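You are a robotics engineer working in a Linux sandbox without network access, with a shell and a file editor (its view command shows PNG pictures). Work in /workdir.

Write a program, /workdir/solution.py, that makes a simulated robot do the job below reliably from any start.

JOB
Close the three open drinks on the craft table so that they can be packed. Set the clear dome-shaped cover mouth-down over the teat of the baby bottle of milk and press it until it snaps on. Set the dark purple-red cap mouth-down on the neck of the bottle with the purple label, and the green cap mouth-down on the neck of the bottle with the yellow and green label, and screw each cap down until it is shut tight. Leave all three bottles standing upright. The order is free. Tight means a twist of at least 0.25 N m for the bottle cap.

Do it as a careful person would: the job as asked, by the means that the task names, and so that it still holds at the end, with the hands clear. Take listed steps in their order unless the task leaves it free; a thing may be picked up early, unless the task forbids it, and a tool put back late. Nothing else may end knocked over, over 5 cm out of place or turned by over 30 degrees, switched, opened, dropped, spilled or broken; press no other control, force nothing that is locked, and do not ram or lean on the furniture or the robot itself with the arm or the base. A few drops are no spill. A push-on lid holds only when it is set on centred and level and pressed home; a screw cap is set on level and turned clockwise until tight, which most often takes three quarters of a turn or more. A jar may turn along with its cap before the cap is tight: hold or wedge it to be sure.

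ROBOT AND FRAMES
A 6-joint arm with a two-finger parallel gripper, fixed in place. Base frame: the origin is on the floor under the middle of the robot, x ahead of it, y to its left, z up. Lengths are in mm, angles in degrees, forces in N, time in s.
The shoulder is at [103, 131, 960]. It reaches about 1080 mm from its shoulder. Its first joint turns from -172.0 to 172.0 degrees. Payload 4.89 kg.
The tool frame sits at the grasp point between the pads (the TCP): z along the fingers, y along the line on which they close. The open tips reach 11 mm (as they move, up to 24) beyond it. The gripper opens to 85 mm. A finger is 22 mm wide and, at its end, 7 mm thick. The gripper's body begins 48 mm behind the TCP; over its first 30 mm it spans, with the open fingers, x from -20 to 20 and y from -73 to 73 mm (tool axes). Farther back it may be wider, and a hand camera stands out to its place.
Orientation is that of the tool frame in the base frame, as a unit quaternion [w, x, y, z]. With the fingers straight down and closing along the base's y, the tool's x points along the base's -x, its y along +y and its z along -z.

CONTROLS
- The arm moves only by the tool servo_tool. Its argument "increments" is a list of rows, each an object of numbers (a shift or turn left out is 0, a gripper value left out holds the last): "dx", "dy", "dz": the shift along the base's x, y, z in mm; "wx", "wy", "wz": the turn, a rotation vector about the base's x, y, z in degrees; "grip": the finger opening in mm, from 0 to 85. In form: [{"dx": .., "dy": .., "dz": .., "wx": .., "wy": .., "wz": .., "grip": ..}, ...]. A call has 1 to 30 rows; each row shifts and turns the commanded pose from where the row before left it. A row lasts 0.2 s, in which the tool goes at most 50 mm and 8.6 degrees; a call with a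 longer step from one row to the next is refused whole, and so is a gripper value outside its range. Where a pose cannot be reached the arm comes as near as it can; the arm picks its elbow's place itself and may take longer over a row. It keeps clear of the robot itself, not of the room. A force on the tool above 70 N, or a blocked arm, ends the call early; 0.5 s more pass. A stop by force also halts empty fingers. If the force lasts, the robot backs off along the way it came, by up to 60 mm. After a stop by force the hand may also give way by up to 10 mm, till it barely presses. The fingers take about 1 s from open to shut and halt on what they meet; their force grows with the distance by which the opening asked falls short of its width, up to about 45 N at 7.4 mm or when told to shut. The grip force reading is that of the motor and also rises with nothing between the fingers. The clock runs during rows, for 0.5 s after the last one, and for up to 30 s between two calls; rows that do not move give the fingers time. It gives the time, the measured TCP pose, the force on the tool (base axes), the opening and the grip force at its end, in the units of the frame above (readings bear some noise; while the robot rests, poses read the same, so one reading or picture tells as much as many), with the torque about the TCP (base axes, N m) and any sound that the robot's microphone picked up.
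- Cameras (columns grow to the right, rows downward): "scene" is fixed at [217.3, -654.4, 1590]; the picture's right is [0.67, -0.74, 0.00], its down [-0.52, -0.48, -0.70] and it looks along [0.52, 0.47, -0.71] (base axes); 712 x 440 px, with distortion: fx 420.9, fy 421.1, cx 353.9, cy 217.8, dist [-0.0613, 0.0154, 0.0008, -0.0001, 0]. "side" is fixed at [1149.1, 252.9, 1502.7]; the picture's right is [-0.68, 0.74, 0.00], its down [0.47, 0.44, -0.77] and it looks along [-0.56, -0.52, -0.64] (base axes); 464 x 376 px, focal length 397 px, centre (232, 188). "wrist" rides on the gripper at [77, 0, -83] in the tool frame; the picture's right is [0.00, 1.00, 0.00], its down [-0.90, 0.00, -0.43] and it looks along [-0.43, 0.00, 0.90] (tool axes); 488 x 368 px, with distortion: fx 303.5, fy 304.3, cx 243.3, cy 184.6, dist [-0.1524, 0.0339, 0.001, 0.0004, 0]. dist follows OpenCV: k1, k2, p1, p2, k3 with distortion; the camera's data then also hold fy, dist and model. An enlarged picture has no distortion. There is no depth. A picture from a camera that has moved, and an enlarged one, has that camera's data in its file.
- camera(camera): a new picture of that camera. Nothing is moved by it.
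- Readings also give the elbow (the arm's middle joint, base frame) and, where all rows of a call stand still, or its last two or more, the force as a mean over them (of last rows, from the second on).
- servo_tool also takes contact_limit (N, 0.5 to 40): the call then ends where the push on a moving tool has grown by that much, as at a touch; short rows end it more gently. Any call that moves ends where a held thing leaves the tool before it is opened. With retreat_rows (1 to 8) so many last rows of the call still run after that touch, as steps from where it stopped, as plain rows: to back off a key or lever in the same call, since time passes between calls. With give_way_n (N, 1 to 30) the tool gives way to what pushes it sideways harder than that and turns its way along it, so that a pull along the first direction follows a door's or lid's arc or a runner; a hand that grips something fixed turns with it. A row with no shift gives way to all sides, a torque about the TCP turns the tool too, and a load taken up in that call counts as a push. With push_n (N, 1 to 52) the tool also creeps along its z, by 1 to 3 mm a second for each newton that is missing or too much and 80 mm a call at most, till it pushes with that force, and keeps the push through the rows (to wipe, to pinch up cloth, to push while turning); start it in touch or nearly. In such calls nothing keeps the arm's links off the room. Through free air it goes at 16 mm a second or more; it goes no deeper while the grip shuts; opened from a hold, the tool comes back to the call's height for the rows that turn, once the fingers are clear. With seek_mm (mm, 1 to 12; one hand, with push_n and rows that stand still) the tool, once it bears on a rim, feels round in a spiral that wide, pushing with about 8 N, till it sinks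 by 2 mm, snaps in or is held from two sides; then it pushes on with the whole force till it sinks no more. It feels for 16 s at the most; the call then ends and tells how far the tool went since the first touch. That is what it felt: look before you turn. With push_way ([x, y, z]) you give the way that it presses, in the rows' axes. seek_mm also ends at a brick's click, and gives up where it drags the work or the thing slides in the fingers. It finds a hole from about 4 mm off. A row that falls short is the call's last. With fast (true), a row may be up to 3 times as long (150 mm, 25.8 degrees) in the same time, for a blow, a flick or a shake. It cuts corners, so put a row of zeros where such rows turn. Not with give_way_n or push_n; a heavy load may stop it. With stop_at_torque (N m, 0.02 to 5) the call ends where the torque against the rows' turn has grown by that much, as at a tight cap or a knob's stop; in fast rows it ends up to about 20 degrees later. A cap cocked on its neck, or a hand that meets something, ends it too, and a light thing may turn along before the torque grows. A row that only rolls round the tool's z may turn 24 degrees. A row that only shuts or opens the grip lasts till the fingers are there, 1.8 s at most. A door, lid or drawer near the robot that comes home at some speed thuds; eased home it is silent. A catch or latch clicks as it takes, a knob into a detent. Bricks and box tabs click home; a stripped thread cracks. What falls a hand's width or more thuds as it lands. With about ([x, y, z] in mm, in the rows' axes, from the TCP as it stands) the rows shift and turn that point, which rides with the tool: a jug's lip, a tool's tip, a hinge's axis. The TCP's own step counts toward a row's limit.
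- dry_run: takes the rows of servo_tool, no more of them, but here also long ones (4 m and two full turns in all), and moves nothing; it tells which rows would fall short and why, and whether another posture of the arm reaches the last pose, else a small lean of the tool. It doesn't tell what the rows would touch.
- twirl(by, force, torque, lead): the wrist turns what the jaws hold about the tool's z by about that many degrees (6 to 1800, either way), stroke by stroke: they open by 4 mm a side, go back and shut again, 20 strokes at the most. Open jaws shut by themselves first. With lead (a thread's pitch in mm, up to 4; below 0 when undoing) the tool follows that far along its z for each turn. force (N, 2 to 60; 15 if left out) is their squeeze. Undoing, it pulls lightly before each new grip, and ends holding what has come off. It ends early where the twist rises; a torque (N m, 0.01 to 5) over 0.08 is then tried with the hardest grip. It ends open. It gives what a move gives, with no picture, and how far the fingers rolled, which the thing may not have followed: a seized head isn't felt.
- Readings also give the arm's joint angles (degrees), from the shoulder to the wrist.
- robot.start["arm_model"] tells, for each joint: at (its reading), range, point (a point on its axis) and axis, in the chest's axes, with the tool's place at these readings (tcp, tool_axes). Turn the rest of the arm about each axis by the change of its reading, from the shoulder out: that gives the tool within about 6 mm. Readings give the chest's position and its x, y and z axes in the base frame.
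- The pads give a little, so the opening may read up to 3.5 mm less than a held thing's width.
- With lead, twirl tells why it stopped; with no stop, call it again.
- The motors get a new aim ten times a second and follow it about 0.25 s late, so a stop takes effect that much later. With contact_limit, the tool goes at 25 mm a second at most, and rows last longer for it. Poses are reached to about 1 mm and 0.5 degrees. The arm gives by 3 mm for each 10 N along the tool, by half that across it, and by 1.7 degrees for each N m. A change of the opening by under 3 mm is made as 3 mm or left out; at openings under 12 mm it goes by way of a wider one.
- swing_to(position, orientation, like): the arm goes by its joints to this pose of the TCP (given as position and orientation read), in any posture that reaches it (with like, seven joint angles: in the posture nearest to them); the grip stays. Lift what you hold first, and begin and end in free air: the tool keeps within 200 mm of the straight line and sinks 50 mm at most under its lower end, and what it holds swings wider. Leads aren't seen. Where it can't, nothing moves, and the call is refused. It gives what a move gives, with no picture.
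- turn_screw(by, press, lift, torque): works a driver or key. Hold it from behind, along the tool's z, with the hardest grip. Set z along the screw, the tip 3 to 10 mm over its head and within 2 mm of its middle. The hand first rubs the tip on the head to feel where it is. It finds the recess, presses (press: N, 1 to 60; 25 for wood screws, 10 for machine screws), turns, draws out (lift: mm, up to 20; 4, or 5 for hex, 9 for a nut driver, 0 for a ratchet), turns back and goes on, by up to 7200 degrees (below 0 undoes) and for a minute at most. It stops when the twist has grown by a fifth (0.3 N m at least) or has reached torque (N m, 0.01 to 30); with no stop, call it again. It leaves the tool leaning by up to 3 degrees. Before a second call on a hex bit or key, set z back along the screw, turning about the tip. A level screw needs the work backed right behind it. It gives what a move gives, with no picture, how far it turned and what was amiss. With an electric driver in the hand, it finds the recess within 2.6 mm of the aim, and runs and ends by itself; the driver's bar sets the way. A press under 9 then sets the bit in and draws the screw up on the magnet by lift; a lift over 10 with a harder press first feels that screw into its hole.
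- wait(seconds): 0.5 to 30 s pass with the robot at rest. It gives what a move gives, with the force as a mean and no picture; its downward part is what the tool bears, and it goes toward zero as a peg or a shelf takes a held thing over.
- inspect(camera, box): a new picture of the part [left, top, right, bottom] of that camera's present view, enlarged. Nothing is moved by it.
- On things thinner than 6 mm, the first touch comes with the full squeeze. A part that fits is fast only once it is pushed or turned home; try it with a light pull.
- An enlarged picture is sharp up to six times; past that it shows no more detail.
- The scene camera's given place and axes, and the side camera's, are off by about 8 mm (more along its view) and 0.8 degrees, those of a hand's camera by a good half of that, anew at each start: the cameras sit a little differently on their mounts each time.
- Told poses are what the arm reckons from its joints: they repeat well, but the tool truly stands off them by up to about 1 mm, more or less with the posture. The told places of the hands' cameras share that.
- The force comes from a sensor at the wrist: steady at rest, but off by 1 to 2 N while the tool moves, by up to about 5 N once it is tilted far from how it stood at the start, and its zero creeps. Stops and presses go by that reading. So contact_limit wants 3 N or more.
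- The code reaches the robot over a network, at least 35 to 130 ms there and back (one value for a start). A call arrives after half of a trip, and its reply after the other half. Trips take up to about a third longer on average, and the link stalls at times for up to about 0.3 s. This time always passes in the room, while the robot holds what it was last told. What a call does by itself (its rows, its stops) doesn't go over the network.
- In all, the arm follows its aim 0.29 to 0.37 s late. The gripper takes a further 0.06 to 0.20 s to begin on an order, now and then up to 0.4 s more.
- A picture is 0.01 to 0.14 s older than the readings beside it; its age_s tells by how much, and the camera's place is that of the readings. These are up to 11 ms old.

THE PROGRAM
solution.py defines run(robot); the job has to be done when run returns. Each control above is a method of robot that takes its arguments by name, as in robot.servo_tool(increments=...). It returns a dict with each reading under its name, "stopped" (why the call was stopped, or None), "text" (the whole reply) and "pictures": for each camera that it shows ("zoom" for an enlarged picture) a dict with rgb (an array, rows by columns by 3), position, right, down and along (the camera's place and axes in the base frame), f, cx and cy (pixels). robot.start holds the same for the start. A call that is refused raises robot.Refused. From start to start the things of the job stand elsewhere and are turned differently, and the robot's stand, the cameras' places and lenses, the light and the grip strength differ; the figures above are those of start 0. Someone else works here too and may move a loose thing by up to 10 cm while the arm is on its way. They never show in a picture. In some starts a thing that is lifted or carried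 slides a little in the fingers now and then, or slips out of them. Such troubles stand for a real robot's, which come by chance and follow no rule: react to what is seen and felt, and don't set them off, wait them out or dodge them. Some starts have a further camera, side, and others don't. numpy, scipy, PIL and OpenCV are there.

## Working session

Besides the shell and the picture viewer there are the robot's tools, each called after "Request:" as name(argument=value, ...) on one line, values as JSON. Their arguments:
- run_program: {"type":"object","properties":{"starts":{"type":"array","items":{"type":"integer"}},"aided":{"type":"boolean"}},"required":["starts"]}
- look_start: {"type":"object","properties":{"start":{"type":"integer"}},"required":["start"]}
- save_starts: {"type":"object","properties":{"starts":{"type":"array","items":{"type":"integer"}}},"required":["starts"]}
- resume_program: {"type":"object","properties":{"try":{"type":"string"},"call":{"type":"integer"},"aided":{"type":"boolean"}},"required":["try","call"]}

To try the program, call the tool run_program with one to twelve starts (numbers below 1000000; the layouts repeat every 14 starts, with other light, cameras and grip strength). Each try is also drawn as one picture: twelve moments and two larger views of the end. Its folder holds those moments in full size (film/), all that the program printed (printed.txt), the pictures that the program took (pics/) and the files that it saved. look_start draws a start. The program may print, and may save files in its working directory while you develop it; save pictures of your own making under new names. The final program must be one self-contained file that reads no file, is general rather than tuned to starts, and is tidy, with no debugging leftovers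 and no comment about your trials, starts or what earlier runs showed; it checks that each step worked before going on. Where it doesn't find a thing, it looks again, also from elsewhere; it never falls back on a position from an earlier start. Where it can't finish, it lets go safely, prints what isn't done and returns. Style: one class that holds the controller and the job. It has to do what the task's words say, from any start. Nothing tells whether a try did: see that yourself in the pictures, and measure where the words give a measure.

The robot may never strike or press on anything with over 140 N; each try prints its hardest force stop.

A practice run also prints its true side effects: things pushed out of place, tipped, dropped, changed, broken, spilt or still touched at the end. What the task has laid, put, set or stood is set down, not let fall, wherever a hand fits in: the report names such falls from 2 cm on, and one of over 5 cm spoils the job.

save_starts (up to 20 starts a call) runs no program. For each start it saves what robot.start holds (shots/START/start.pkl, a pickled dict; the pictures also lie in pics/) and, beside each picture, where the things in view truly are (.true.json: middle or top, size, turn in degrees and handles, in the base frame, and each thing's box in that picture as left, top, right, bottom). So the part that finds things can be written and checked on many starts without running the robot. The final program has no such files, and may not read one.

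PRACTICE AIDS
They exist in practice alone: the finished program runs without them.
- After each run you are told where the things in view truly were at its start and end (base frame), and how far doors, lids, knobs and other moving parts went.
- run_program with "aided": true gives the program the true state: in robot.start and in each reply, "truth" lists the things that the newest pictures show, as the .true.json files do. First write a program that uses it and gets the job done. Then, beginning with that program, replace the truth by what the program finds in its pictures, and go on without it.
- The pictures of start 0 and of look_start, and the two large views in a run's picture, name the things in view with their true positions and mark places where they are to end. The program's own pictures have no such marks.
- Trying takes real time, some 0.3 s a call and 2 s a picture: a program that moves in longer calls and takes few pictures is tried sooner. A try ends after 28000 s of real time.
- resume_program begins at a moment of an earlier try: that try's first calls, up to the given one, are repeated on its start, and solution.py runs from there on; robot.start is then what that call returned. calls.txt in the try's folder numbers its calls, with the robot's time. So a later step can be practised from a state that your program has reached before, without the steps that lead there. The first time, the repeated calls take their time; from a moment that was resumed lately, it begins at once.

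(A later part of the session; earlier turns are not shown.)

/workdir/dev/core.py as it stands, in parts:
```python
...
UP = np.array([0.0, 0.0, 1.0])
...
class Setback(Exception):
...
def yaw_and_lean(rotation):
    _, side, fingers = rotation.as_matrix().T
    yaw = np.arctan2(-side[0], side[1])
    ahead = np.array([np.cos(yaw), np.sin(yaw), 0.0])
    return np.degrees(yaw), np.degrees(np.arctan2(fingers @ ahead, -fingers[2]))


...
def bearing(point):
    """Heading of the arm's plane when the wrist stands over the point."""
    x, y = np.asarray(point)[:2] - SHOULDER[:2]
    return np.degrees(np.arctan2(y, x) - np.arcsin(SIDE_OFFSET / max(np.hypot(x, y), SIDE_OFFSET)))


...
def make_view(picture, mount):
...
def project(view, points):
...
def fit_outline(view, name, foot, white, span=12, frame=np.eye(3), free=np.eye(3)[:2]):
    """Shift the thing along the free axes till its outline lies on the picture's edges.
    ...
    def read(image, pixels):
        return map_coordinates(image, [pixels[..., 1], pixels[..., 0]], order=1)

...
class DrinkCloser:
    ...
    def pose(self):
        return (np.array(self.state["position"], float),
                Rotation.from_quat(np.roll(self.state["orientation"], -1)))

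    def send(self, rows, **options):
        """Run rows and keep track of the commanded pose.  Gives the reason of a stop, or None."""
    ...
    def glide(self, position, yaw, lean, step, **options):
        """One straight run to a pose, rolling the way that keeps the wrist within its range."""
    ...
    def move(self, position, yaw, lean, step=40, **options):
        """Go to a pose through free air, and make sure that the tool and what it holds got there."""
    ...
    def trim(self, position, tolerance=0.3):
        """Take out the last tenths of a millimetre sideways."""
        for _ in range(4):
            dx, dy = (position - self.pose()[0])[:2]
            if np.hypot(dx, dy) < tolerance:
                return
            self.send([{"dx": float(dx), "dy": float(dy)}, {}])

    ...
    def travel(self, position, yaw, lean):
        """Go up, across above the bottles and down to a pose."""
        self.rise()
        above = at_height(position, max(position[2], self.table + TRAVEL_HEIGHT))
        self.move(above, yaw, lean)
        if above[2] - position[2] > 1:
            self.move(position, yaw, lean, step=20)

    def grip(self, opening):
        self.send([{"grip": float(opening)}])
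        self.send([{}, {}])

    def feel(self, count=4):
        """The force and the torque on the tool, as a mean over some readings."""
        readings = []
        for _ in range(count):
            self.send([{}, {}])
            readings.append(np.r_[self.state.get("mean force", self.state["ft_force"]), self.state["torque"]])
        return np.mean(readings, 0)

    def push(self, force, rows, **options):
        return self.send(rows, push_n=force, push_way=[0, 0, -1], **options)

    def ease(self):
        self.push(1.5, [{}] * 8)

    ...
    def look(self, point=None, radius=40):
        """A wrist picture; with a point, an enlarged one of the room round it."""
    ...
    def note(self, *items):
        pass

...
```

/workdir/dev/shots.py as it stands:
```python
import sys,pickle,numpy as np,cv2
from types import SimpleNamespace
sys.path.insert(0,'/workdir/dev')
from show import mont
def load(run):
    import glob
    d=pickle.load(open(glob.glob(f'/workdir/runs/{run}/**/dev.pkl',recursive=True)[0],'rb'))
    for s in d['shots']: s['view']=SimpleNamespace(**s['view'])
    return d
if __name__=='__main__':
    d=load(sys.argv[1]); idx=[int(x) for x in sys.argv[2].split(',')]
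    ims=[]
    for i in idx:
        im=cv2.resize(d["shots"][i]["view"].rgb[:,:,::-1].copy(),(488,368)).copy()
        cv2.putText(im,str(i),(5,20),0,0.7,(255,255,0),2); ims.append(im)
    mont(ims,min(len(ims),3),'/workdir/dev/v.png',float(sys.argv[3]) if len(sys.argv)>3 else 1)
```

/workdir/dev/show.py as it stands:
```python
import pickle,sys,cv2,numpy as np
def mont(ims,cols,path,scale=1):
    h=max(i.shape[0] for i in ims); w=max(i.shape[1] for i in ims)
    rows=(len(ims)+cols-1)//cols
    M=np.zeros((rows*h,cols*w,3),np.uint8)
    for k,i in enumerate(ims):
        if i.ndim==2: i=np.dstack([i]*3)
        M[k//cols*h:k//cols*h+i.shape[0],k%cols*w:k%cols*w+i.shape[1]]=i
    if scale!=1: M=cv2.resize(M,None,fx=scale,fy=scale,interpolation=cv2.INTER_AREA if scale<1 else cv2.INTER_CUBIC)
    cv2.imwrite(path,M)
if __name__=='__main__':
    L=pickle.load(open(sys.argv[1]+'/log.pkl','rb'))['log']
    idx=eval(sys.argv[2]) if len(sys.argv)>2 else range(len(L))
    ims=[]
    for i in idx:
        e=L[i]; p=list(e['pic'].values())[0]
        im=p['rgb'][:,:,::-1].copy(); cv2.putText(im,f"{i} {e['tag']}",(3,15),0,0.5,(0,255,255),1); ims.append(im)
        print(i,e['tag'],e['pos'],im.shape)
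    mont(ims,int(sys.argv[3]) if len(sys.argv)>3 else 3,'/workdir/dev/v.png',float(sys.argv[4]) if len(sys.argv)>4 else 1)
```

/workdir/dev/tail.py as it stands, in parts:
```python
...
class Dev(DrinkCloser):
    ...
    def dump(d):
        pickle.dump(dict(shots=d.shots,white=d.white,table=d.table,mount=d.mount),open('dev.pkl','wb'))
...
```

```bash
cd /workdir && grep  " turn \| twist \|regrip\|take" runs/014_start0/printed.txt | cut -c1-130 | head -75
```

```text
[87 c51 #17] take dome 35.3 40.9 [1.58, 0.0, 28.72] 8.0
[155 c98 #27] take red 31.1 44.5 [-0.57, 0.0, 28.15] 0.0
[188 c121 #31] regrip [857.56, -281.69, 951.65] 1.0
[191 c123 #32] regrip [857.81, -281.99, 951.65] 1.0
[204 c134 #32] take red 31.7 44.6 [-0.27, 0.0, 27.35] 0.0
[208 c136 #32] turn 40 18 [857.5, -282.2, 978.7] [-0.4, 1.08, 18.96] 0.04 31.7 None None
[211 c137 #32] turn 40 18 [857.6, -282.1, 978.4] [-2.9, 0.68, 17.16] 0.04 31.7 None None
[213 c138 #32] turn 40 18 [856.8, -281.8, 978.0] [-2.3, 2.48, 19.86] 0.02 31.7 None None
[215 c139 #32] turn 40 18 [856.7, -280.8, 977.6] [-1.1, 1.68, 19.26] 0.04 31.7 None None
[218 c140 #32] turn 40 18 [857.0, -280.3, 977.4] [-0.8, 0.88, 18.86] 0.02 31.7 None None
[220 c141 #32] turn 40 18 [858.1, -280.2, 976.9] [0.3, 0.98, 19.06] 0.04 31.7 None None
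[222 c142 #32] turn 40 18 [858.3, -280.1, 976.6] [0.9, 0.18, 18.96] 0.06 31.7 None None
[224 c143 #32] turn 40 18 [858.9, -281.1, 976.2] [0.09, -0.12, 18.76] 0.04 31.7 None None
[227 c144 #32] turn 10.0 18 [859.0, -280.7, 976.2] [0.7, -1.22, 17.16] 0.04 31.7 None None
[246 c153 #33] regrip [857.02, -280.81, 948.95] 1.0
[249 c155 #34] regrip [857.06, -280.72, 948.95] 1.0
[261 c166 #34] take red 31.1 44.5 [-0.83, -0.0, 27.45] 0.0
[266 c168 #34] turn 40 18 [856.5, -281.6, 975.6] [0.27, 0.36, 18.38] 0.02 31.1 None None
[268 c169 #34] turn 40 18 [855.9, -280.8, 975.1] [-1.43, 0.26, 18.48] 0.04 31.1 None None
[270 c170 #34] turn 40 18 [855.7, -281.0, 975.2] [-0.23, 0.26, 2.68] -0.02 31.1 stopped in row 3: the torque grew by the amount as
[280 c177 #35] regrip [857.11, -280.59, 947.75] 1.0
[283 c179 #36] regrip [857.06, -280.74, 947.75] 1.0
[296 c190 #36] take red 31.7 44.9 [0.24, -0.0, 26.25] 0.0
[297 c191 #36] turn 0 20 [856.9, -280.5, 973.8] [-0.14, 0.95, 20.52] 0.0 31.7 None None
[299 c192 #36] turn 0 32 [856.9, -280.5, 973.8] [-0.74, 0.95, 32.62] 0.0 31.7 None None
[301 c193 #36] turn 0 42 [857.0, -280.6, 973.7] [-1.14, 1.06, 40.52] 0.0 31.7 None None
[302 c194 #36] turn 0 42 [856.8, -280.4, 973.7] [-0.34, 0.66, 42.22] 0.01 31.7 None None
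[304 c195 #36] turn 5 42 [856.8, -280.3, 973.7] [0.16, -0.24, 42.02] 0.19 31.7 None None
[306 c196 #36] turn 5 42 [857.0, -280.2, 973.4] [-0.34, -0.55, 41.82] 0.24 31.7 None None
[307 c197 #36] turn 5 42 [856.7, -280.6, 973.4] [0.16, -0.24, 41.62] 0.24 31.7 None None
[309 c198 #36] turn 5 42 [856.7, -280.7, 973.4] [-0.74, -0.34, 42.02] 0.26 31.7 None None
[311 c199 #36] turn 5 42 [856.5, -280.9, 973.4] [-0.44, -0.44, 41.72] 0.26 31.7 None None
[312 c200 #36] turn 5 42 [856.5, -281.0, 973.4] [-0.24, -0.34, 41.92] 0.25 31.7 None None
[314 c201 #36] turn 5 42 [856.7, -280.9, 973.4] [-1.03, -0.24, 41.62] 0.27 31.7 None None
[317 c204 #36] twist 0.12
[319 c205 #36] turn 5 42 [856.7, -281.0, 973.4] [-0.84, -0.84, 41.92] 0.27 31.7 None None
[322 c208 #36] twist 0.1
[324 c209 #36] turn 5 42 [856.7, -281.2, 973.4] [-1.24, -1.04, 42.02] 0.26 31.7 None None
[326 c210 #36] turn 5 42 [856.5, -281.3, 973.3] [-1.44, -0.94, 41.92] 0.25 31.7 None None
[327 c211 #36] turn 5 42 [856.0, -281.6, 973.5] [-1.34, -1.25, 41.42] 0.25 31.7 None None
[329 c212 #36] turn 5 42 [855.7, -282.0, 973.5] [-1.14, -1.34, 41.72] 0.27 31.7 None None
[332 c215 #36] twist 0.1
[344 c223 #37] regrip [855.76, -281.47, 947.65] 1.0
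[346 c225 #38] regrip [855.67, -281.36, 947.65] 1.0
[359 c236 #38] take red 31.1 45.0 [0.09, 0.0, 27.45] 0.0
[361 c237 #38] turn 0 20 [855.8, -281.0, 974.9] [-0.44, 0.35, 20.71] 0.01 31.1 None None
[362 c238 #38] turn 0 32 [855.8, -281.0, 974.9] [-0.74, 0.75, 32.71] -0.0 31.1 None None
[364 c239 #38] turn 0 42 [856.1, -281.3, 974.8] [-1.44, 1.75, 42.81] 0.01 31.1 None None
[366 c240 #38] turn 0 42 [855.7, -280.9, 974.8] [-0.04, 0.05, 42.21] 0.01 31.1 None None
[367 c241 #38] turn 5 42 [855.6, -281.2, 974.5] [-0.54, -0.35, 41.81] 0.28 31.1 None None
[371 c244 #38] twist 0.11
[372 c245 #38] turn 5 42 [855.6, -281.2, 974.5] [-0.64, -0.95, 42.01] 0.3 31.1 None None
[376 c248 #38] twist 0.11
[377 c249 #38] turn 5 42 [855.3, -281.6, 974.4] [0.16, -0.25, 42.51] 0.26 31.1 None None
[379 c250 #38] turn 5 42 [855.2, -281.7, 974.4] [-0.14, 0.05, 42.61] 0.26 31.1 None None
[382 c253 #38] twist 0.1
[384 c254 #38] turn 5 42 [855.2, -281.6, 974.4] [-0.44, -0.05, 42.21] 0.26 31.1 None None
[387 c257 #38] twist 0.1
[389 c258 #38] turn 5 42 [855.4, -281.5, 974.4] [-1.24, -0.95, 42.41] 0.29 31.1 None None
[392 c261 #38] twist 0.11
[394 c262 #38] turn 5 42 [855.3, -281.7, 974.4] [-1.04, -1.15, 42.31] 0.28 31.1 None None
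[397 c265 #38] twist 0.11
[399 c266 #38] turn 5 42 [854.9, -282.0, 974.6] [-0.44, -0.15, 43.31] 0.26 31.1 None None
[400 c267 #38] turn 5 42 [855.1, -281.9, 974.6] [-1.14, -1.25, 43.61] 0.28 31.1 None None
[404 c270 #38] twist 0.1
[405 c271 #38] turn 5 42 [854.9, -282.2, 974.6] [-0.94, -1.05, 41.71] 0.3 31.1 None None
[409 c274 #38] twist 0.12
[410 c275 #38] turn 5 42 [854.8, -282.4, 974.6] [-1.14, -0.95, 42.11] 0.24 31.1 None None
[412 c276 #38] turn 5 42 [854.9, -282.7, 974.3] [-1.24, -1.35, 41.71] 0.26 31.1 None None
[424 c284 #39] regrip [854.92, -282.3, 947.65] 1.0
[427 c286 #40] regrip [854.75, -282.29, 947.65] 1.0
[439 c297 #40] take red 31.1 45.0 [0.67, 0.0, 27.15] 0.0
[441 c298 #40] turn 0 20 [854.6, -281.3, 974.7] [-0.55, 0.6, 20.8] 0.0 31.1 None None
[443 c299 #40] turn 0 32 [854.7, -281.5, 974.6] [-1.35, 1.1, 32.8] -0.01 31.1 None None
[444 c300 #40] turn 0 42 [855.0, -281.7, 974.6] [-1.35, 1.2, 42.9] -0.02 31.1 None None
```

```bash
cd /workdir && sed -n '196,208p;241,246p' runs/014_start0/calls.log | cut -c1-220; python - <<'E'
import sys; sys.path.insert(0,'dev')
from shots import load
for run in ('014_start0','014_start1'):
    d=load(run)
    for i,s in enumerate(d['shots'][:62]):
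        if i<30: continue
        t=s['truth']
        b=[x for x in t if 'cherry' in x['name']]
        if not b: continue
        b=b[0]
        c=[x for x in t if 'bottle cap' in x['name'] and abs(x['centre'][0]-b['centre'][0])<10]
        if c and i%2==0: print(run,i,s['t'],b['centre'],b['yaw'],c[0]['centre'],c[0]['yaw'],(c[0]['yaw']-b['yaw'])%360,c[0]['foot_top_z'])
print(c,b)
E
```

```text
196 servo_tool 5 {'dx': -0.05, 'dy': -0.02, 'wz': -5.0}  {'push_n': 42} -> 305.7 [857.0, -280.2, 973.4] [-0.7, -0.1, 41.9] [-0.02, 0.17, 0.23] 31.7 44.6 [-1.01, 0.08, 42.03]  
197 servo_tool 5 {'dx': -0.16, 'dy': -0.09, 'wz': -5.0}  {'push_n': 42} -> 307.4 [856.7, -280.6, 973.4] [-0.2, 0.2, 41.7] [-0.11, 0.22, 0.23] 31.7 45.1 [-0.42, -0.04, 42.0]  
198 servo_tool 5 {'dx': -0.01, 'dy': -0.12, 'wz': -5.0}  {'push_n': 42} -> 309.1 [856.7, -280.7, 973.4] [-1.1, 0.1, 42.1] [-0.12, 0.15, 0.25] 31.7 44.9 [-1.06, 0.09, 41.96]  
199 servo_tool 5 {'dx': -0.17, 'dy': -0.09, 'wz': -5.0}  {'push_n': 42} -> 310.8 [856.5, -280.9, 973.4] [-0.8, 0.0, 41.8] [-0.07, 0.21, 0.25] 31.7 45.2 [-0.88, 0.21, 41.87]  
200 servo_tool 5 {'dx': -0.13, 'dy': -0.06, 'wz': -5.0}  {'push_n': 42} -> 312.4 [856.5, -281.0, 973.4] [-0.6, 0.1, 42.0] [-0.08, 0.22, 0.24] 31.7 44.3 [-0.76, 0.04, 41.94]  
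201 servo_tool 5 {'dx': -0.1, 'dy': -0.1, 'wz': -5.0}  {'push_n': 42} -> 314.1 [856.7, -280.9, 973.4] [-1.4, 0.2, 41.7] [-0.14, 0.18, 0.26] 31.7 44.5 [-1.37, 0.26, 42.28]  
202 servo_tool 2 {}  {} -> 315.2 [856.8, -280.9, 973.4] [-1.6, 0.3, 42.0] [-0.14, 0.15, 0.14] 31.7 45.1 [-1.52, 0.16, 41.99]  
203 servo_tool 2 {}  {} -> 316.3 [856.8, -280.9, 973.4] [-1.3, 0.2, 41.6] [-0.13, 0.19, 0.11] 31.7 44.5 [-1.21, 0.37, 41.87]  
204 servo_tool 2 {}  {} -> 317.4 [856.8, -280.9, 973.4] [-1.5, 0.2, 41.8] [-0.13, 0.16, 0.07] 31.7 44.7 [-1.43, 0.18, 41.9]  
205 servo_tool 5 {'dx': -0.27, 'dy': -0.07, 'wz': -5.0}  {'push_n': 42} -> 319.1 [856.7, -281.0, 973.4] [-1.2, -0.4, 42.0] [-0.08, 0.25, 0.26] 31.7 44.8 [-1.21, -0.46, 41.91]  
206 servo_tool 2 {}  {} -> 320.1 [856.7, -281.1, 973.4] [-1.2, -0.3, 41.8] [-0.09, 0.24, 0.14] 31.7 44.7 [-1.16, -0.44, 41.99]  
207 servo_tool 2 {}  {} -> 321.2 [856.8, -281.1, 973.4] [-0.7, -0.4, 41.8] [-0.08, 0.29, 0.08] 31.7 44.8 [-1.16, -0.42, 41.95]  
208 servo_tool 2 {}  {} -> 322.3 [856.8, -281.1, 973.4] [-1.1, -0.5, 42.0] [-0.06, 0.23, 0.04] 31.7 44.9 [-1.1, -0.4, 41.92]  
241 servo_tool 5 {'dx': -0.06, 'dy': 0.05, 'wz': -5.0}  {'push_n': 42} -> 367.4 [855.6, -281.2, 974.5] [-1.1, -0.1, 41.4] [-0.05, 0.12, 0.26] 31.1 44.7 [-0.96, -0.33, 41.76]  
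242 servo_tool 2 {}  {} -> 368.5 [855.6, -281.2, 974.5] [-0.7, -0.2, 42.0] [-0.04, 0.16, 0.14] 31.1 44.9 [-0.97, -0.32, 41.75]  
243 servo_tool 2 {}  {} -> 369.6 [855.6, -281.2, 974.5] [-0.8, -0.1, 41.6] [-0.05, 0.14, 0.09] 31.1 44.9 [-0.97, -0.3, 41.74]  
244 servo_tool 2 {}  {} -> 370.6 [855.6, -281.2, 974.5] [-1.1, -0.3, 41.8] [-0.02, 0.09, 0.06] 31.1 44.8 [-0.93, -0.31, 41.72]  
245 servo_tool 5 {'dx': -0.09, 'dy': -0.14, 'wz': -5.0}  {'push_n': 42} -> 372.3 [855.6, -281.2, 974.5] [-1.2, -0.7, 41.6] [0.04, 0.15, 0.28] 31.1 44.7 [-1.21, -0.51, 41.95]  
246 servo_tool 2 {}  {} -> 373.4 [855.6, -281.3, 974.5] [-1.2, -0.5, 41.7] [0.01, 0.14, 0.15] 31.1 44.6 [-1.09, -0.38, 41.89]  
014_start0 30 164.8 [856.0, -280.0, 856.0] 19.0 [855.0, -280.0, 1020.0] 125.0 106.0 [1012.0, 1029.0]
014_start0 32 190.6 [857.0, -281.0, 856.0] 19.0 [857.0, -281.0, 960.0] 125.0 106.0 [952.0, 969.0]
014_start0 34 248.6 [857.0, -280.0, 856.0] 17.0 [857.0, -280.0, 957.0] 155.0 138.0 [949.0, 966.0]
014_start0 36 283.0 [857.0, -280.0, 856.0] 17.0 [857.0, -280.0, 957.0] 71.0 54.0 [948.0, 965.0]
014_start0 38 346.5 [856.0, -280.0, 856.0] -32.0 [856.0, -280.0, 957.0] 12.0 44.0 [948.0, 965.0]
014_start0 40 426.6 [855.0, -281.0, 856.0] -91.0 [855.0, -281.0, 957.0] -48.0 43.0 [948.0, 965.0]
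014_start0 42 489.9 [854.0, -282.0, 856.0] -150.0 [854.0, -282.0, 957.0] -107.0 43.0 [948.0, 965.0]
014_start0 44 546.8 [854.0, -282.0, 856.0] 150.0 [854.0, -282.0, 957.0] -166.0 44.0 [948.0, 965.0]
014_start0 46 607.3 [852.0, -284.0, 856.0] 91.0 [852.0, -284.0, 957.0] 134.0 43.0 [948.0, 965.0]
014_start0 48 671.0 [852.0, -284.0, 856.0] 31.0 [852.0, -284.0, 957.0] 74.0 43.0 [948.0, 965.0]
014_start0 50 736.5 [852.0, -285.0, 856.0] -28.0 [852.0, -285.0, 957.0] 15.0 43.0 [948.0, 965.0]
014_start0 52 795.3 [849.0, -286.0, 856.0] -88.0 [849.0, -286.0, 957.0] -45.0 43.0 [948.0, 965.0]
014_start0 54 856.5 [847.0, -286.0, 856.0] -147.0 [847.0, -286.0, 957.0] -104.0 43.0 [948.0, 965.0]
014_start0 56 913.3 [846.0, -288.0, 856.0] 154.0 [846.0, -288.0, 957.0] -164.0 42.0 [948.0, 965.0]
014_start0 58 920.0 [846.0, -288.0, 856.0] 154.0 [846.0, -288.0, 957.0] -164.0 42.0 [948.0, 965.0]
014_start0 60 942.1 [846.0, -288.0, 856.0] 152.0 [846.0, -288.0, 957.0] -165.0 43.0 [948.0, 965.0]
014_start1 46 271.9 [517.0, -378.0, 856.0] -128.0 [517.0, -376.0, 1022.0] -142.0 346.0 [1013.0, 1032.0]
014_start1 48 319.0 [518.0, -381.0, 856.0] -128.0 [518.0, -381.0, 960.0] -142.0 346.0 [952.0, 969.0]
014_start1 50 374.1 [518.0, -380.0, 856.0] -130.0 [518.0, -380.0, 957.0] -113.0 17.0 [949.0, 966.0]
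014_start1 52 408.2 [518.0, -380.0, 856.0] -132.0 [518.0, -380.0, 957.0] 162.0 294.0 [948.0, 965.0]
014_start1 54 458.2 [515.0, -379.0, 856.0] -165.0 [515.0, -379.0, 957.0] 122.0 287.0 [948.0, 965.0]
014_start1 56 510.1 [513.0, -381.0, 856.0] 160.0 [513.0, -381.0, 957.0] 87.0 287.0 [948.0, 965.0]
014_start1 58 561.9 [511.0, -379.0, 856.0] 124.0 [511.0, -379.0, 957.0] 48.0 284.0 [948.0, 965.0]
014_start1 60 613.3 [510.0, -377.0, 856.0] 75.0 [510.0, -377.0, 957.0] 0.0 285.0 [948.0, 965.0]
[{'name': 'bottle cap', 'centre': [506.0, -378.0, 957.0], 'size': [32.0, 32.0, 17.0], 'yaw': -38.0, 'tilt': 0, 'foot_top_z': [948.0, 965.0]}] {'name': 'cherry soda bottle', 'centre': [506.0, -378.0, 856.0], 'size': [64.0, 61.0, 212.0], 'yaw': 37.0, 'tilt': 0, 'foot_top_z': [750.0, 962.0]}
```

```bash
cd /workdir && grep -n "regrip\|take\| turn " runs/014_start7/printed.txt | sed -n 3,26p | cut -c1-150; sed -n 200,216p runs/014_start7/calls.log | cut -c1-200
cat > dev/e2.py <<'E'
def rel(d,name='cherry'):
    d.robot.camera(camera='wrist'); t=d.robot.truth
    b=[x for x in t if name in x['name']]
    if not b:
        d.robot.camera(camera='scene'); t=d.robot.truth; b=[x for x in t if name in x['name']]
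    b=b[0]; c=[x for x in t if 'bottle cap' in x['name'] and abs(x['centre'][0]-b['centre'][0])<10 and x['centre'][2]>900]
    return (b['centre'][:2],b['yaw'],b['tilt'],c and (c[0]['yaw']-b['yaw'])%360)
def run(robot):
    d=Dev(robot)
    d.mount=np.array([6.69, -3.13, -1.36, -0.47, -0.22, 0.13]); d.table=750.01; d.white=np.array([0.07,-0.08])
    d.look()
    try:
        d.grip(48)
        d.note(rel(d))
        P=np.array(rel(d)[0]+[948.]); yaw=bearing(P)+100
        d.travel(P+[0,0,55],yaw,0)
        P,q=fit_outline(d.look(P+8*UP,35),'red',P,d.white,8); d.note(P,q)
        d.grip(18)
        top=P+(17+24)*UP
        d.move(top+4*UP,yaw,0,step=4); d.trim(top+4*UP); zero=d.feel()
        d.glide(top-5*UP,yaw,0,1.5,contact_limit=3); d.note('touch',d.pose()[0]-top,d.state['width'])
        def show(tag): d.note(tag,d.pose()[0]-top,round(yaw_and_lean(d.pose()[1])[0]-yaw,1),np.array(d.state['ft_force'])-zero[:3],np.array(d.state['torque'])-zero[3:],d.state['width'],(d.state['stopped'] or '')[:40],rel(d))
        for f in (15,30,45,52):
            d.push(f,[{}]*5); show(f'push{f}')
        d.look(top-20*UP,40); robot.inspect(camera='scene',box=[int(v) for v in np.r_[project(make_view(robot.camera(camera='scene')['pictures']['scene'],np.zeros(6)),[top-30*UP])[0]-[60,37],project(make_view(robot.camera(camera='scene')['pictures']['scene'],np.zeros(6)),[top-30*UP])[0]+[60,37]]])
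        for k in range(16):
            side=np.array(d.state['ft_force'][:2])-zero[:2]; dx,dy=np.clip(0.25*side,-1,1)/2
            d.push(52,[{'wz':-2.5,'dx':float(dx),'dy':float(dy)}]*2); show('turn')
        d.ease(); d.move(top+30*UP,yaw_and_lean(d.pose()[1])[0],0); show('end')
    except Exception: print(traceback.format_exc())
    d.dump()
E
cat dev/core.py dev/tail.py dev/e2.py > solution.py
```

```text
34:[260 c155 #40] regrip [689.75, -286.66, 952.01] 1.0
35:[262 c157 #41] regrip [689.76, -286.91, 952.01] 1.0
36:[276 c168 #41] take red 31.6 28.5 [-0.04, 0.0, 26.99] 0.0
37:[280 c170 #41] turn 40 18 [689.8, -287.5, 978.7] [-1.0, 0.44, 19.85] 0.03 31.6 None None
38:[282 c171 #41] turn 40 18 [689.5, -287.0, 978.3] [-1.5, -0.46, 18.15] 0.02 31.6 None None
39:[285 c172 #41] turn 40 18 [688.5, -287.6, 978.1] [-2.1, 0.15, 17.85] 0.03 31.6 None None
40:[288 c173 #41] turn 40 18 [688.4, -287.1, 977.8] [-0.8, 0.85, 18.35] 0.03 31.6 None None
41:[290 c174 #41] turn 40 18 [688.8, -286.5, 977.2] [0.09, 1.14, 17.45] 0.03 31.6 None None
42:[292 c175 #41] turn 40 18 [689.0, -286.4, 976.9] [0.89, 1.54, 20.55] -0.02 31.6 None None
43:[296 c176 #41] turn 40 18 [688.9, -286.2, 976.6] [1.5, -0.06, 18.35] 0.01 31.6 None None
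44:[298 c177 #41] turn 40 18 [689.4, -286.2, 976.0] [0.6, -1.56, 18.35] 0.02 31.6 None None
45:[301 c178 #41] turn 10.0 18 [689.4, -286.9, 975.8] [1.09, -0.96, 18.35] 0.02 31.6 None None
46:[319 c186 #42] regrip [690.09, -286.74, 948.91] 1.0
47:[322 c188 #43] regrip [690.19, -286.99, 948.91] 1.0
48:[336 c199 #43] take red 31.2 28.7 [0.75, 0.0, 26.99] 0.0
49:[340 c201 #43] turn 40 18 [690.1, -286.8, 975.1] [-1.56, -1.06, 19.69] 0.02 31.2 None None
50:[342 c202 #43] turn 40 18 [689.9, -287.2, 975.0] [-1.56, -0.16, 17.49] 0.04 31.2 None None
51:[343 c203 #43] turn 40 18 [689.9, -286.8, 975.0] [0.44, -0.16, 2.39] -0.0 31.2 stopped in row 3: the torque grew by the amount as None
52:[354 c210 #44] regrip [691.11, -286.33, 948.01] 1.0
53:[358 c213 #45] regrip [690.87, -286.32, 948.01] 1.0
54:[368 c221 #45] take red 31.6 28.7 [0.15, -0.0, 27.48] 0.0
55:[370 c222 #45] turn 0 20 [690.5, -287.0, 975.6] [-1.2, 0.51, 20.07] -0.0 31.6 None None
56:[372 c223 #45] turn 0 32 [690.5, -286.9, 975.4] [-1.4, 0.41, 32.17] 0.01 31.6 None None
57:[374 c224 #45] turn 0 42 [690.8, -287.4, 966.3] [-2.4, 0.61, 30.77] 0.03 31.2 None None
200 servo_tool 4 {}  {'push_n': 18} -> 337.2 [690.3, -287.0, 975.5] [-2.0, 0.5, 17.7] [0.14, 0.13, 0.01] 31.2 28.9 [-1.58, 0.18, 14.42]  
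201 servo_tool 8 {'dx': -0.43, 'dy': 0.06, 'wz': -40.0}  {'push_n': 18, 'stop_at_torque': 0.09} -> 339.6 [690.1, -286.8, 975.1] [-1.4, -1.1, 19.3] [0.15, 0.29, 0.02] 31.2 28.8 [-1.4, -1.05, 18.26]  
202 servo_tool 8 {'dx': -0.39, 'dy': -0.25, 'wz': -40.0}  {'push_n': 18, 'stop_at_torque': 0.09} -> 342.0 [689.9, -287.2, 975.0] [-1.4, -0.2, 17.1] [0.01, 0.31, 0.04] 31.2 29.2 [-1.61, 0.22, 17.83]  
203 servo_tool 8 {'dx': -0.44, 'dy': 0.07, 'wz': -40.0}  {'push_n': 18, 'stop_at_torque': 0.09} -> 343.1 [689.9, -286.8, 975.0] [0.6, -0.2, 2.0] [0.0, 0.18, 0.0] 31.2 29.0   stopped in row 3: the torq
204 servo_tool 8 {}  {'push_n': 1.5} -> 345.4 [690.1, -286.9, 975.0] [-0.1, -0.3, 2.6] [0.09, 0.12, 0.0] 31.2 29.1 [0.23, -0.2, 1.88]  
205 servo_tool 1 {} [48.0] {} -> 346.8 [690.2, -286.8, 974.1] [0.8, -1.1, -0.4] [0.16, 0.12, 0.0] 48.4 0.0 [0.64, -0.91, 0.23]  
206 servo_tool 2 {}  {} -> 347.9 [690.2, -286.8, 974.1] [1.0, -1.1, -0.4] [0.16, 0.13, 0.01] 48.4 0.0 [0.86, -1.12, -0.32]  
207 servo_tool 4 {'dz': 40.01, 'wx': 0.31, 'wy': 0.29}  {} -> 349.5 [690.3, -286.9, 1013.8] [1.3, -0.2, -0.5] [0.04, 0.18, -0.01] 48.4 0.2 [1.0, -0.28, -0.42]  
208 servo_tool 14 {'dx': 0.09, 'dy': -0.09, 'wx': 0.15, 'wy': -0.01, 'wz': 85.78}  {} -> 353.1 [690.5, -286.8, 1013.9] [1.5, -0.4, -0.7] [0.06, 0.21, -0.02] 48.4 0.0 [1.36, -0.35, -0.69]  
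209 servo_tool 3 {'dz': -14.83}  {} -> 354.5 [690.7, -286.8, 999.1] [0.5, -0.1, -0.5] [0.02, 0.07, 0.0] 48.4 0.0 [0.66, -0.35, -0.74]  
210 inspect 0 {}  {'camera': 'wrist', 'box': [138, 147, 327, 289]} -> None None None None None None   
211 servo_tool 9 {'dx': 0.92, 'dy': 0.65, 'dz': -25.0}  {'contact_limit': 4} -> 357.1 [690.7, -286.2, 973.4] [1.1, -0.8, -0.8] [0.13, 0.15, 0.01] 48.4 0.1 [1.13, -0.81, -0.69]  
212 servo_tool 3 {'dx': 0.41, 'dy': -0.13, 'dz': 1.79, 'wx': 0.16, 'wy': -0.2, 'wz': 0.03}  {'contact_limit': 4} -> 358.5 [691.8, -286.4, 975.7] [0.1, 0.1, -0.3] [-0.03, 0.01, 0.0] 48.4 0.1 [0.31, 0.0
213 inspect 0 {}  {'camera': 'wrist', 'box': [123, 167, 339, 330]} -> None None None None None None   
214 servo_tool 3 {'dx': -0.23, 'dy': 0.01}  {'contact_limit': 4} -> 360.0 [691.8, -286.4, 975.7] [0.3, -0.2, -0.3] [0.03, 0.03, 0.0] 48.4 0.0 [0.28, -0.03, -0.3]  
215 servo_tool 2 {'dx': -0.93, 'dy': 0.08}  {} -> 361.1 [690.8, -286.4, 975.5] [0.9, -0.4, -0.5] [0.06, 0.11, 0.0] 48.4 0.0   
216 servo_tool 2 {}  {} -> 362.3 [690.8, -286.3, 975.5] [0.9, -0.1, -0.3] [0.01, 0.12, 0.0] 48.4 0.0 [0.82, -0.33, -0.45]  
```

Request:
resume_program(try="014_start7", call=208, aided=true)

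```text
start 7: the program ran to its end; ended at 411 s after 68 calls; force stops 0; side effects: none; picture: runs/015_start7/film.png
truly, at the start (base frame, mm): teat ring middle [926.0, -142.0, 898.0], turned 18.0 degrees; cherry soda bottle middle [687.0, -289.0, 856.0], turned -137.0 degrees; cola bottle middle [448.0, -506.0, 856.0], turned 46.0 degrees
truly, at the end (base frame, mm): teat ring middle [926.0, -142.0, 898.0], turned 18.0 degrees; cherry soda bottle middle [691.0, -287.0, 856.0], turned 167.0 degrees; cola bottle middle [448.0, -506.0, 856.0], turned 46.0 degrees; bottle cap middle [691.0, -287.0, 956.0], turned -10.0 degrees; teat cover middle [926.0, -142.0, 916.0], turned -41.0 degrees; baby bottle middle [926.0, -142.0, 817.0], turned 18.0 degrees; bottle cap middle [481.0, -410.0, 758.0], turned -45.0 degrees
truly, parts that move: sunglasses right arm turns from 0 (shut) to 76 (open) degrees: -0 at the start, -0 to -0 on the way, -0 at the end
, -1.7] 0.1 [-3.09, 3.42, 44.84] [0.08, 0.15, -0.01] 22.0  ([692.0, -289.0], -141.0, 1, 203.0)
[385 c28 #1] push52 [-0.21, -0.06, -25.1] -0.1 [0.81, 0.52, 9.84] [-0.02, -0.05, -0.0] 68.8  ([691.0, -287.0], -141.0, 0, 203.0)
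[387 c31 #2] turn [-0.01, -0.26, -38.8] -5.3 [-1.09, 0.62, 6.44] [-0.12, -0.08, 0.01] 86.4  ([691.0, -288.0], -145.0, 0, 203.0)
[388 c33 #2] turn [0.19, -0.26, -45.4] -9.7 [0.01, 0.12, 17.64] [-0.08, 0.03, 0.15] 88.4  ([690.0, -288.0], -145.0, 0, 203.0)
[390 c35 #2] turn [0.89, -1.16, -46.8] -14.7 [-1.39, 2.42, 38.24] [-0.12, 0.04, 0.19] 89.2  ([691.0, -288.0], -147.0, 0, 200.0)
[391 c37 #2] turn [0.69, -0.86, -47.3] -19.5 [-0.29, 0.32, 51.64] [-0.11, 0.18, 0.29] 89.2  ([691.0, -288.0], -148.0, 0, 196.0)
[392 c39 #2] turn [0.79, -0.76, -47.2] -24.6 [-1.09, 0.02, 53.14] [-0.03, 0.03, 0.38] 89.2  ([691.0, -288.0], -148.0, 0, 191.0)
[393 c41 #2] turn [0.69, -1.06, -47.2] -29.3 [-0.39, 0.32, 52.54] [-0.04, 0.09, 0.45] 89.2  ([691.0, -288.0], -149.0, 0, 187.0)
[395 c43 #2] turn [0.89, -1.06, -47.3] -34.2 [0.31, 1.32, 53.44] [-0.14, 0.15, 0.4] 89.6  ([691.0, -288.0], -153.0, 0, 187.0)
[396 c45 #2] turn [0.79, -0.56, -47.3] -39.4 [-0.09, -0.28, 53.14] [-0.14, 0.18, 0.43] 89.2  ([691.0, -287.0], -155.0, 0, 184.0)
[397 c47 #2] turn [0.69, -0.66, -47.3] -44.4 [0.01, -0.78, 52.64] [-0.03, 0.1, 0.46] 89.2  ([691.0, -287.0], -160.0, 0, 184.0)
[398 c49 #2] turn [0.69, -1.16, -47.3] -49.5 [0.21, 1.22, 53.14] [-0.18, 0.15, 0.43] 89.2  ([691.0, -288.0], -165.0, 0, 184.0)
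[400 c51 #2] turn [0.69, -0.76, -47.3] -54.1 [-0.29, -0.08, 52.84] [-0.14, 0.12, 0.43] 89.2  ([691.0, -287.0], -168.0, 0, 182.0)
[401 c53 #2] turn [0.39, -0.56, -47.3] -59.3 [0.21, -0.58, 52.84] [-0.06, 0.29, 0.42] 89.2  ([690.0, -287.0], -173.0, 0, 182.0)
[402 c55 #2] turn [0.79, -0.46, -47.4] -64.2 [-0.49, 0.22, 54.84] [-0.08, 0.17, 0.43] 89.6  ([691.0, -287.0], -177.0, 0, 182.0)
[403 c57 #2] turn [0.39, -0.56, -47.3] -69.5 [-0.09, -0.28, 52.74] [-0.06, 0.15, 0.43] 89.2  ([690.0, -287.0], 178.0, 0, 182.0)
[404 c59 #2] turn [0.59, -0.66, -47.3] -74.3 [0.41, 0.32, 53.54] [0.01, 0.15, 0.44] 89.2  ([691.0, -287.0], 173.0, 0, 182.0)
[406 c61 #2] turn [0.99, -0.76, -47.1] -79.5 [-0.49, 0.72, 53.34] [-0.04, 0.05, 0.4] 89.2  ([691.0, -287.0], 168.0, 0, 182.0)
[409 c63 #2] EVENT None stopped in row 3: the held thing left the tool; the commande [690.5, -286.2, 1014.7] 53.2
[411 c65 #2] end [0.69, 0.24, 30.3] -80.2 [0.11, 1.12, 1.04] [-0.16, 0.01, -0.01] 18.0  ([691.0, -287.0], 167.0, 0, 183.0)
```

```bash
cd /workdir && head -9 runs/015_start7/printed.txt | cut -c1-200; ls runs/015_start7/pics | grep zoom; python - <<'E'
import sys,cv2,glob; sys.path.insert(0,'dev')
from show import mont
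mont([cv2.imread(f) for f in sorted(glob.glob('runs/015_start7/pics/*zoom.png'))],3,'dev/v.png')
E
```

```text
[355 c4 #0] ([690.0, -287.0], -141.0, 0, 203.0)
[360 c8 #1] [690.91, -286.54, 948.0] 1.0
[375 c20 #1] touch [-0.41, 0.34, -0.1] 18.4
[377 c22 #1] push15 [-0.11, -0.36, -0.4] 0.1 [-1.29, 0.42, 16.84] [0.05, 0.14, -0.0] 18.8  ([690.0, -287.0], -141.0, 0, 203.0)
[380 c24 #1] push30 [-0.41, -0.36, -0.6] 0.1 [-3.09, 2.72, 31.14] [0.05, 0.06, -0.01] 15.6  ([692.0, -288.0], -141.0, 1, 203.0)
[382 c26 #1] push45 [-0.21, -0.86, -1.7] 0.1 [-3.09, 3.42, 44.84] [0.08, 0.15, -0.01] 22.0  ([692.0, -289.0], -141.0, 1, 203.0)
[385 c28 #1] push52 [-0.21, -0.06, -25.1] -0.1 [0.81, 0.52, 9.84] [-0.02, -0.05, -0.0] 68.8  ([691.0, -287.0], -141.0, 0, 203.0)
[387 c31 #2] turn [-0.01, -0.26, -38.8] -5.3 [-1.09, 0.62, 6.44] [-0.12, -0.08, 0.01] 86.4  ([691.0, -288.0], -145.0, 0, 203.0)
[388 c33 #2] turn [0.19, -0.26, -45.4] -9.7 [0.01, 0.12, 17.64] [-0.08, 0.03, 0.15] 88.4  ([690.0, -288.0], -145.0, 0, 203.0)
251_zoom.json
251_zoom.png
273_zoom.json
273_zoom.png
276_zoom.json
276_zoom.png
```

View /workdir/dev/v.png

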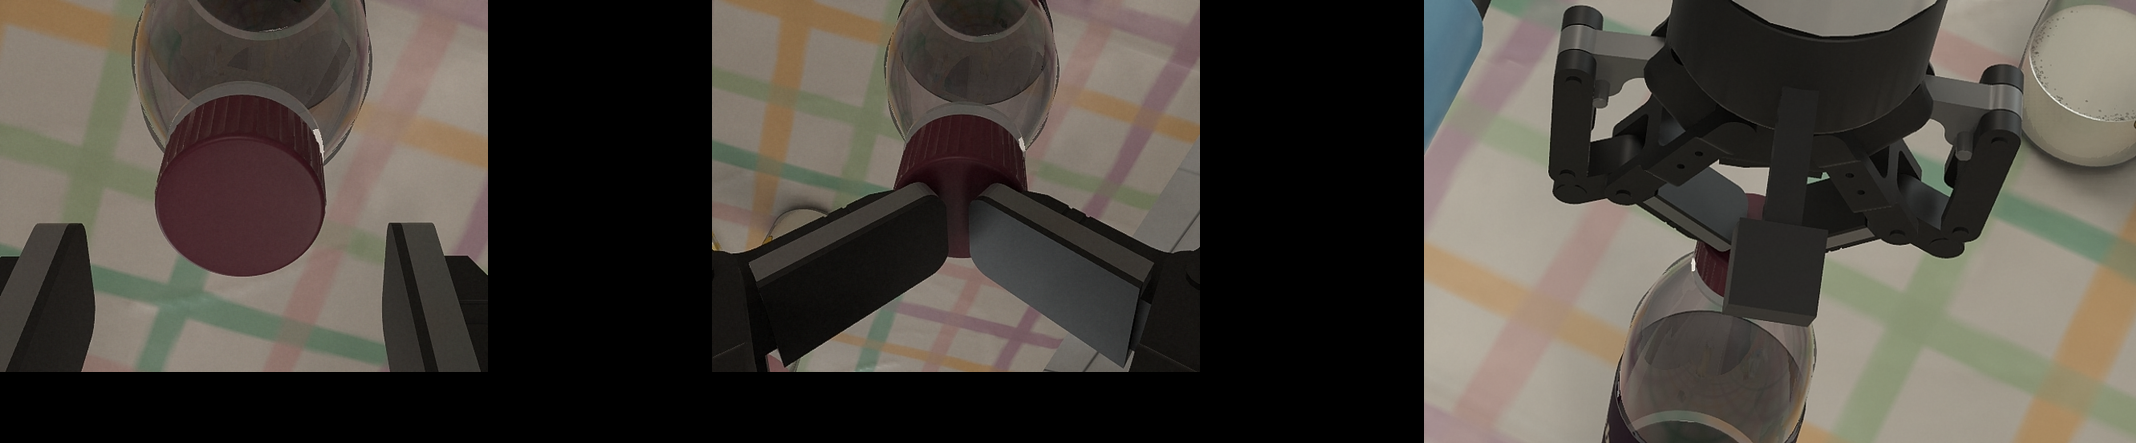

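```bash
cd /workdir && sed -i 's/d.grip(18)/d.grip(0)/; s/for f in (15,30,45,52)/for f in (15,30,38,45,52)/; s/for k in range(16)/for k in range(10)/' dev/e2.py && cat dev/core.py dev/tail.py dev/e2.py > solution.py
```

```text
(no output)
```

Request:
resume_program(try="014_start7", call=208, aided=true)

```text
start 7: the program ran to its end; ended at 401 s after 57 calls; force stops 0; side effects: none; picture: runs/016_start7/film.png
truly, at the start (base frame, mm): teat ring middle [926.0, -142.0, 898.0], turned 18.0 degrees; cherry soda bottle middle [687.0, -289.0, 856.0], turned -137.0 degrees; cola bottle middle [448.0, -506.0, 856.0], turned 46.0 degrees
truly, at the end (base frame, mm): teat ring middle [926.0, -142.0, 898.0], turned 18.0 degrees; cherry soda bottle middle [690.0, -287.0, 856.0], turned -149.0 degrees; cola bottle middle [448.0, -506.0, 856.0], turned 46.0 degrees; bottle cap middle [690.0, -287.0, 957.0], turned 46.0 degrees; teat cover middle [926.0, -142.0, 916.0], turned -41.0 degrees; baby bottle middle [926.0, -142.0, 817.0], turned 18.0 degrees; bottle cap middle [481.0, -410.0, 758.0], turned -45.0 degrees
[355 c4 #0] ([690.0, -287.0], -141.0, 0, 203.0)
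[360 c8 #1] [690.91, -286.54, 948.0] 1.0
[376 c20 #1] touch [-0.01, 0.14, -0.3] 0.0
[378 c22 #1] push15 [0.69, -0.66, -0.7] 0.1 [-1.14, 0.15, 15.82] [0.03, 0.04, 0.02] 0.0  ([690.0, -287.0], -141.0, 0, 203.0)
[379 c24 #1] push30 [0.69, -0.96, -0.9] 0.1 [-2.74, 0.45, 30.62] [0.07, -0.06, -0.0] 0.0  ([690.0, -288.0], -141.0, 0, 203.0)
[381 c26 #1] push38 [0.79, -0.96, -1.0] 0.1 [-2.94, 0.35, 38.12] [0.09, -0.0, -0.0] 0.0  ([691.0, -288.0], -141.0, 0, 203.0)
[383 c28 #1] push45 [0.99, -1.16, -1.2] 0.1 [-4.24, 0.65, 44.12] [0.1, -0.02, -0.0] 0.0  ([691.0, -288.0], -141.0, 0, 203.0)
[385 c30 #1] push52 [1.19, -1.56, -1.3] 0.1 [-4.74, 1.15, 51.82] [0.11, -0.01, 0.02] 0.0  ([691.0, -288.0], -141.0, 0, 203.0)
[386 c33 #2] turn [1.09, -0.96, -1.3] -4.6 [-0.64, 0.85, 51.22] [0.18, -0.0, 0.23] 0.0  ([691.0, -288.0], -142.0, 0, 199.0)
[388 c35 #2] turn [0.79, -0.56, -1.3] -9.3 [-0.24, 0.15, 51.72] [0.05, 0.03, 0.3] 0.0  ([691.0, -287.0], -142.0, 0, 195.0)
[389 c37 #2] turn [0.59, -0.56, -1.3] -14.6 [1.06, 0.45, 52.02] [-0.09, 0.05, 0.3] 0.0  ([691.0, -287.0], -143.0, 0, 194.0)
[390 c39 #2] turn [1.09, -0.86, -1.3] -19.5 [-0.14, 0.35, 51.22] [-0.04, -0.0, 0.31] 0.0  ([691.0, -287.0], -144.0, 0, 195.0)
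[391 c41 #2] turn [0.89, -0.96, -1.3] -24.5 [0.76, 0.45, 51.82] [-0.06, 0.09, 0.3] 0.0  ([691.0, -287.0], -144.0, 0, 194.0)
[392 c43 #2] turn [1.29, -0.86, -1.3] -29.7 [0.96, -0.85, 51.42] [-0.1, 0.15, 0.29] 0.0  ([691.0, -287.0], -145.0, 0, 194.0)
[394 c45 #2] turn [1.59, -1.16, -1.3] -34.3 [0.26, -0.75, 51.62] [-0.17, 0.07, 0.29] 0.0  ([691.0, -287.0], -146.0, 0, 194.0)
[395 c47 #2] turn [1.89, -1.66, -1.3] -39.5 [0.96, -0.95, 50.82] [-0.17, 0.18, 0.27] 0.0  ([691.0, -287.0], -146.0, 0, 194.0)
[396 c49 #2] turn [1.59, -2.06, -1.2] -44.7 [1.27, -0.95, 53.52] [-0.22, 0.2, 0.28] 0.0  ([691.0, -287.0], -147.0, 0, 194.0)
[398 c51 #2] turn [1.79, -2.46, -1.2] -49.4 [-0.24, -2.55, 53.32] [-0.05, 0.19, 0.26] 0.0  ([691.0, -287.0], -148.0, 0, 194.0)
[401 c54 #2] end [-0.01, 0.34, 28.7] -50.2 [0.26, 0.15, -0.48] [-0.01, 0.03, -0.01] 0.0  ([690.0, -287.0], -149.0, 0, 195.0)
```

```bash
cd /workdir && head -9 runs/016_start7/printed.txt | cut -c1-200
```

```text
[355 c4 #0] ([690.0, -287.0], -141.0, 0, 203.0)
[360 c8 #1] [690.91, -286.54, 948.0] 1.0
[376 c20 #1] touch [-0.01, 0.14, -0.3] 0.0
[378 c22 #1] push15 [0.69, -0.66, -0.7] 0.1 [-1.14, 0.15, 15.82] [0.03, 0.04, 0.02] 0.0  ([690.0, -287.0], -141.0, 0, 203.0)
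[379 c24 #1] push30 [0.69, -0.96, -0.9] 0.1 [-2.74, 0.45, 30.62] [0.07, -0.06, -0.0] 0.0  ([690.0, -288.0], -141.0, 0, 203.0)
[381 c26 #1] push38 [0.79, -0.96, -1.0] 0.1 [-2.94, 0.35, 38.12] [0.09, -0.0, -0.0] 0.0  ([691.0, -288.0], -141.0, 0, 203.0)
[383 c28 #1] push45 [0.99, -1.16, -1.2] 0.1 [-4.24, 0.65, 44.12] [0.1, -0.02, -0.0] 0.0  ([691.0, -288.0], -141.0, 0, 203.0)
[385 c30 #1] push52 [1.19, -1.56, -1.3] 0.1 [-4.74, 1.15, 51.82] [0.11, -0.01, 0.02] 0.0  ([691.0, -288.0], -141.0, 0, 203.0)
[386 c33 #2] turn [1.09, -0.96, -1.3] -4.6 [-0.64, 0.85, 51.22] [0.18, -0.0, 0.23] 0.0  ([691.0, -288.0], -142.0, 0, 199.0)
```

```bash
cd /workdir && python - <<'E'
s=open('dev/e2.py').read()
a=s.index("        d.look(top-20*UP,40)"); b=s.index("        d.ease()")
s=s[:a]+'''        def null(n):
            side=np.array(d.state['ft_force'][:2])-zero[:2]; dx,dy=np.clip(0.25*side,-1,1)/n
            return {'dx':float(dx),'dy':float(dy)}
        for k in range(3):
            d.send([{'dz':-1.0,**null(2)}]*2); show('more')
        for k in range(8):
            d.send([{'wz':-2.5,**null(2)}]*2); show('turn')
        d.look(top-20*UP,40)
'''+s[b:]
s=s.replace("for f in (15,30,38,45,52)","for f in (25,52,52)")
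open('dev/e2.py','w').write(s)
E
cat dev/core.py dev/tail.py dev/e2.py > solution.py
```

```text
(no output)
```

Request:
resume_program(try="014_start7", call=208, aided=true)

```text
start 7: the program ran to its end; ended at 400 s after 53 calls; force stops 0; side effects: none; picture: runs/017_start7/film.png
truly, at the start (base frame, mm): teat ring middle [926.0, -142.0, 898.0], turned 18.0 degrees; cherry soda bottle middle [687.0, -289.0, 856.0], turned -137.0 degrees; cola bottle middle [448.0, -506.0, 856.0], turned 46.0 degrees
truly, at the end (base frame, mm): teat ring middle [926.0, -142.0, 898.0], turned 18.0 degrees; cherry soda bottle middle [690.0, -287.0, 856.0], turned -148.0 degrees; cola bottle middle [448.0, -506.0, 856.0], turned 46.0 degrees; bottle cap middle [690.0, -287.0, 957.0], turned 44.0 degrees; teat cover middle [926.0, -142.0, 916.0], turned -41.0 degrees; baby bottle middle [926.0, -142.0, 817.0], turned 18.0 degrees; bottle cap middle [481.0, -410.0, 758.0], turned -45.0 degrees
[355 c4 #0] ([690.0, -287.0], -141.0, 0, 203.0)
[360 c8 #1] [690.85, -286.62, 948.0] 1.0
[376 c20 #1] touch [-0.35, -0.48, -0.3] 0.0
[377 c22 #1] push25 [0.25, -0.48, -0.8] -0.1 [-2.7, 0.64, 25.01] [-0.02, -0.01, 0.0] 0.0  ([691.0, -287.0], -141.0, 0, 203.0)
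[379 c24 #1] push52 [0.75, -1.88, -1.2] -0.1 [-4.9, 1.34, 51.81] [0.11, -0.07, -0.02] 0.0  ([691.0, -288.0], -141.0, 1, 203.0)
[381 c26 #1] push52 [1.05, -2.08, -1.2] -0.1 [-5.11, 1.34, 51.71] [0.12, -0.07, -0.02] 0.0  ([691.0, -288.0], -141.0, 1, 203.0)
[382 c28 #1] more [0.05, -1.78, -1.3] -0.1 [-4.3, 0.94, 55.71] [0.13, -0.06, -0.02] 0.0  ([691.0, -288.0], -141.0, 0, 203.0)
[384 c30 #1] more [-0.05, -1.18, -1.4] -0.1 [-0.7, 1.14, 59.41] [0.06, -0.11, -0.02] 0.0  ([691.0, -288.0], -141.0, 0, 203.0)
[385 c32 #1] more [-0.25, -1.08, -1.5] -0.1 [-0.4, 1.14, 63.41] [0.03, -0.1, -0.02] 0.0  ([691.0, -288.0], -141.0, 0, 203.0)
[386 c34 #1] turn [-0.25, -1.08, -1.4] -4.8 [-0.1, 0.84, 63.01] [0.05, -0.07, 0.26] 0.0  ([691.0, -288.0], -141.0, 0, 198.0)
[387 c36 #1] turn [-0.25, -1.08, -1.4] -9.7 [-0.0, 1.24, 63.11] [0.02, -0.03, 0.32] 0.0  ([691.0, -288.0], -142.0, 0, 194.0)
[389 c38 #1] turn [-0.25, -0.78, -1.5] -14.3 [-0.9, -0.06, 63.11] [-0.0, -0.15, 0.38] 0.0  ([691.0, -288.0], -143.0, 0, 191.0)
[390 c40 #1] turn [-0.15, -0.78, -1.5] -19.4 [-0.1, -0.66, 62.41] [-0.05, -0.02, 0.36] 0.0  ([691.0, -287.0], -144.0, 0, 191.0)
[391 c42 #1] turn [0.05, -0.98, -1.5] -24.5 [-0.1, -0.66, 62.81] [-0.03, -0.09, 0.36] 0.0  ([691.0, -287.0], -145.0, 0, 191.0)
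[393 c44 #1] turn [-0.15, -1.58, -1.5] -29.6 [1.6, -0.26, 62.41] [-0.06, -0.01, 0.34] 0.0  ([690.0, -287.0], -145.0, 0, 191.0)
[394 c46 #1] turn [0.15, -1.58, -1.5] -34.5 [-0.0, -1.56, 63.01] [-0.14, 0.01, 0.32] 0.0  ([690.0, -287.0], -146.0, 0, 191.0)
[395 c48 #1] turn [0.15, -1.88, -1.4] -39.4 [0.09, -1.26, 62.51] [-0.21, 0.08, 0.32] 0.0  ([690.0, -287.0], -147.0, 0, 191.0)
[400 c53 #2] end [0.15, -0.38, 30.3] -40.1 [-0.2, -0.86, -0.39] [0.14, -0.05, -0.02] 0.0  ([690.0, -287.0], -148.0, 0, 192.0)
```

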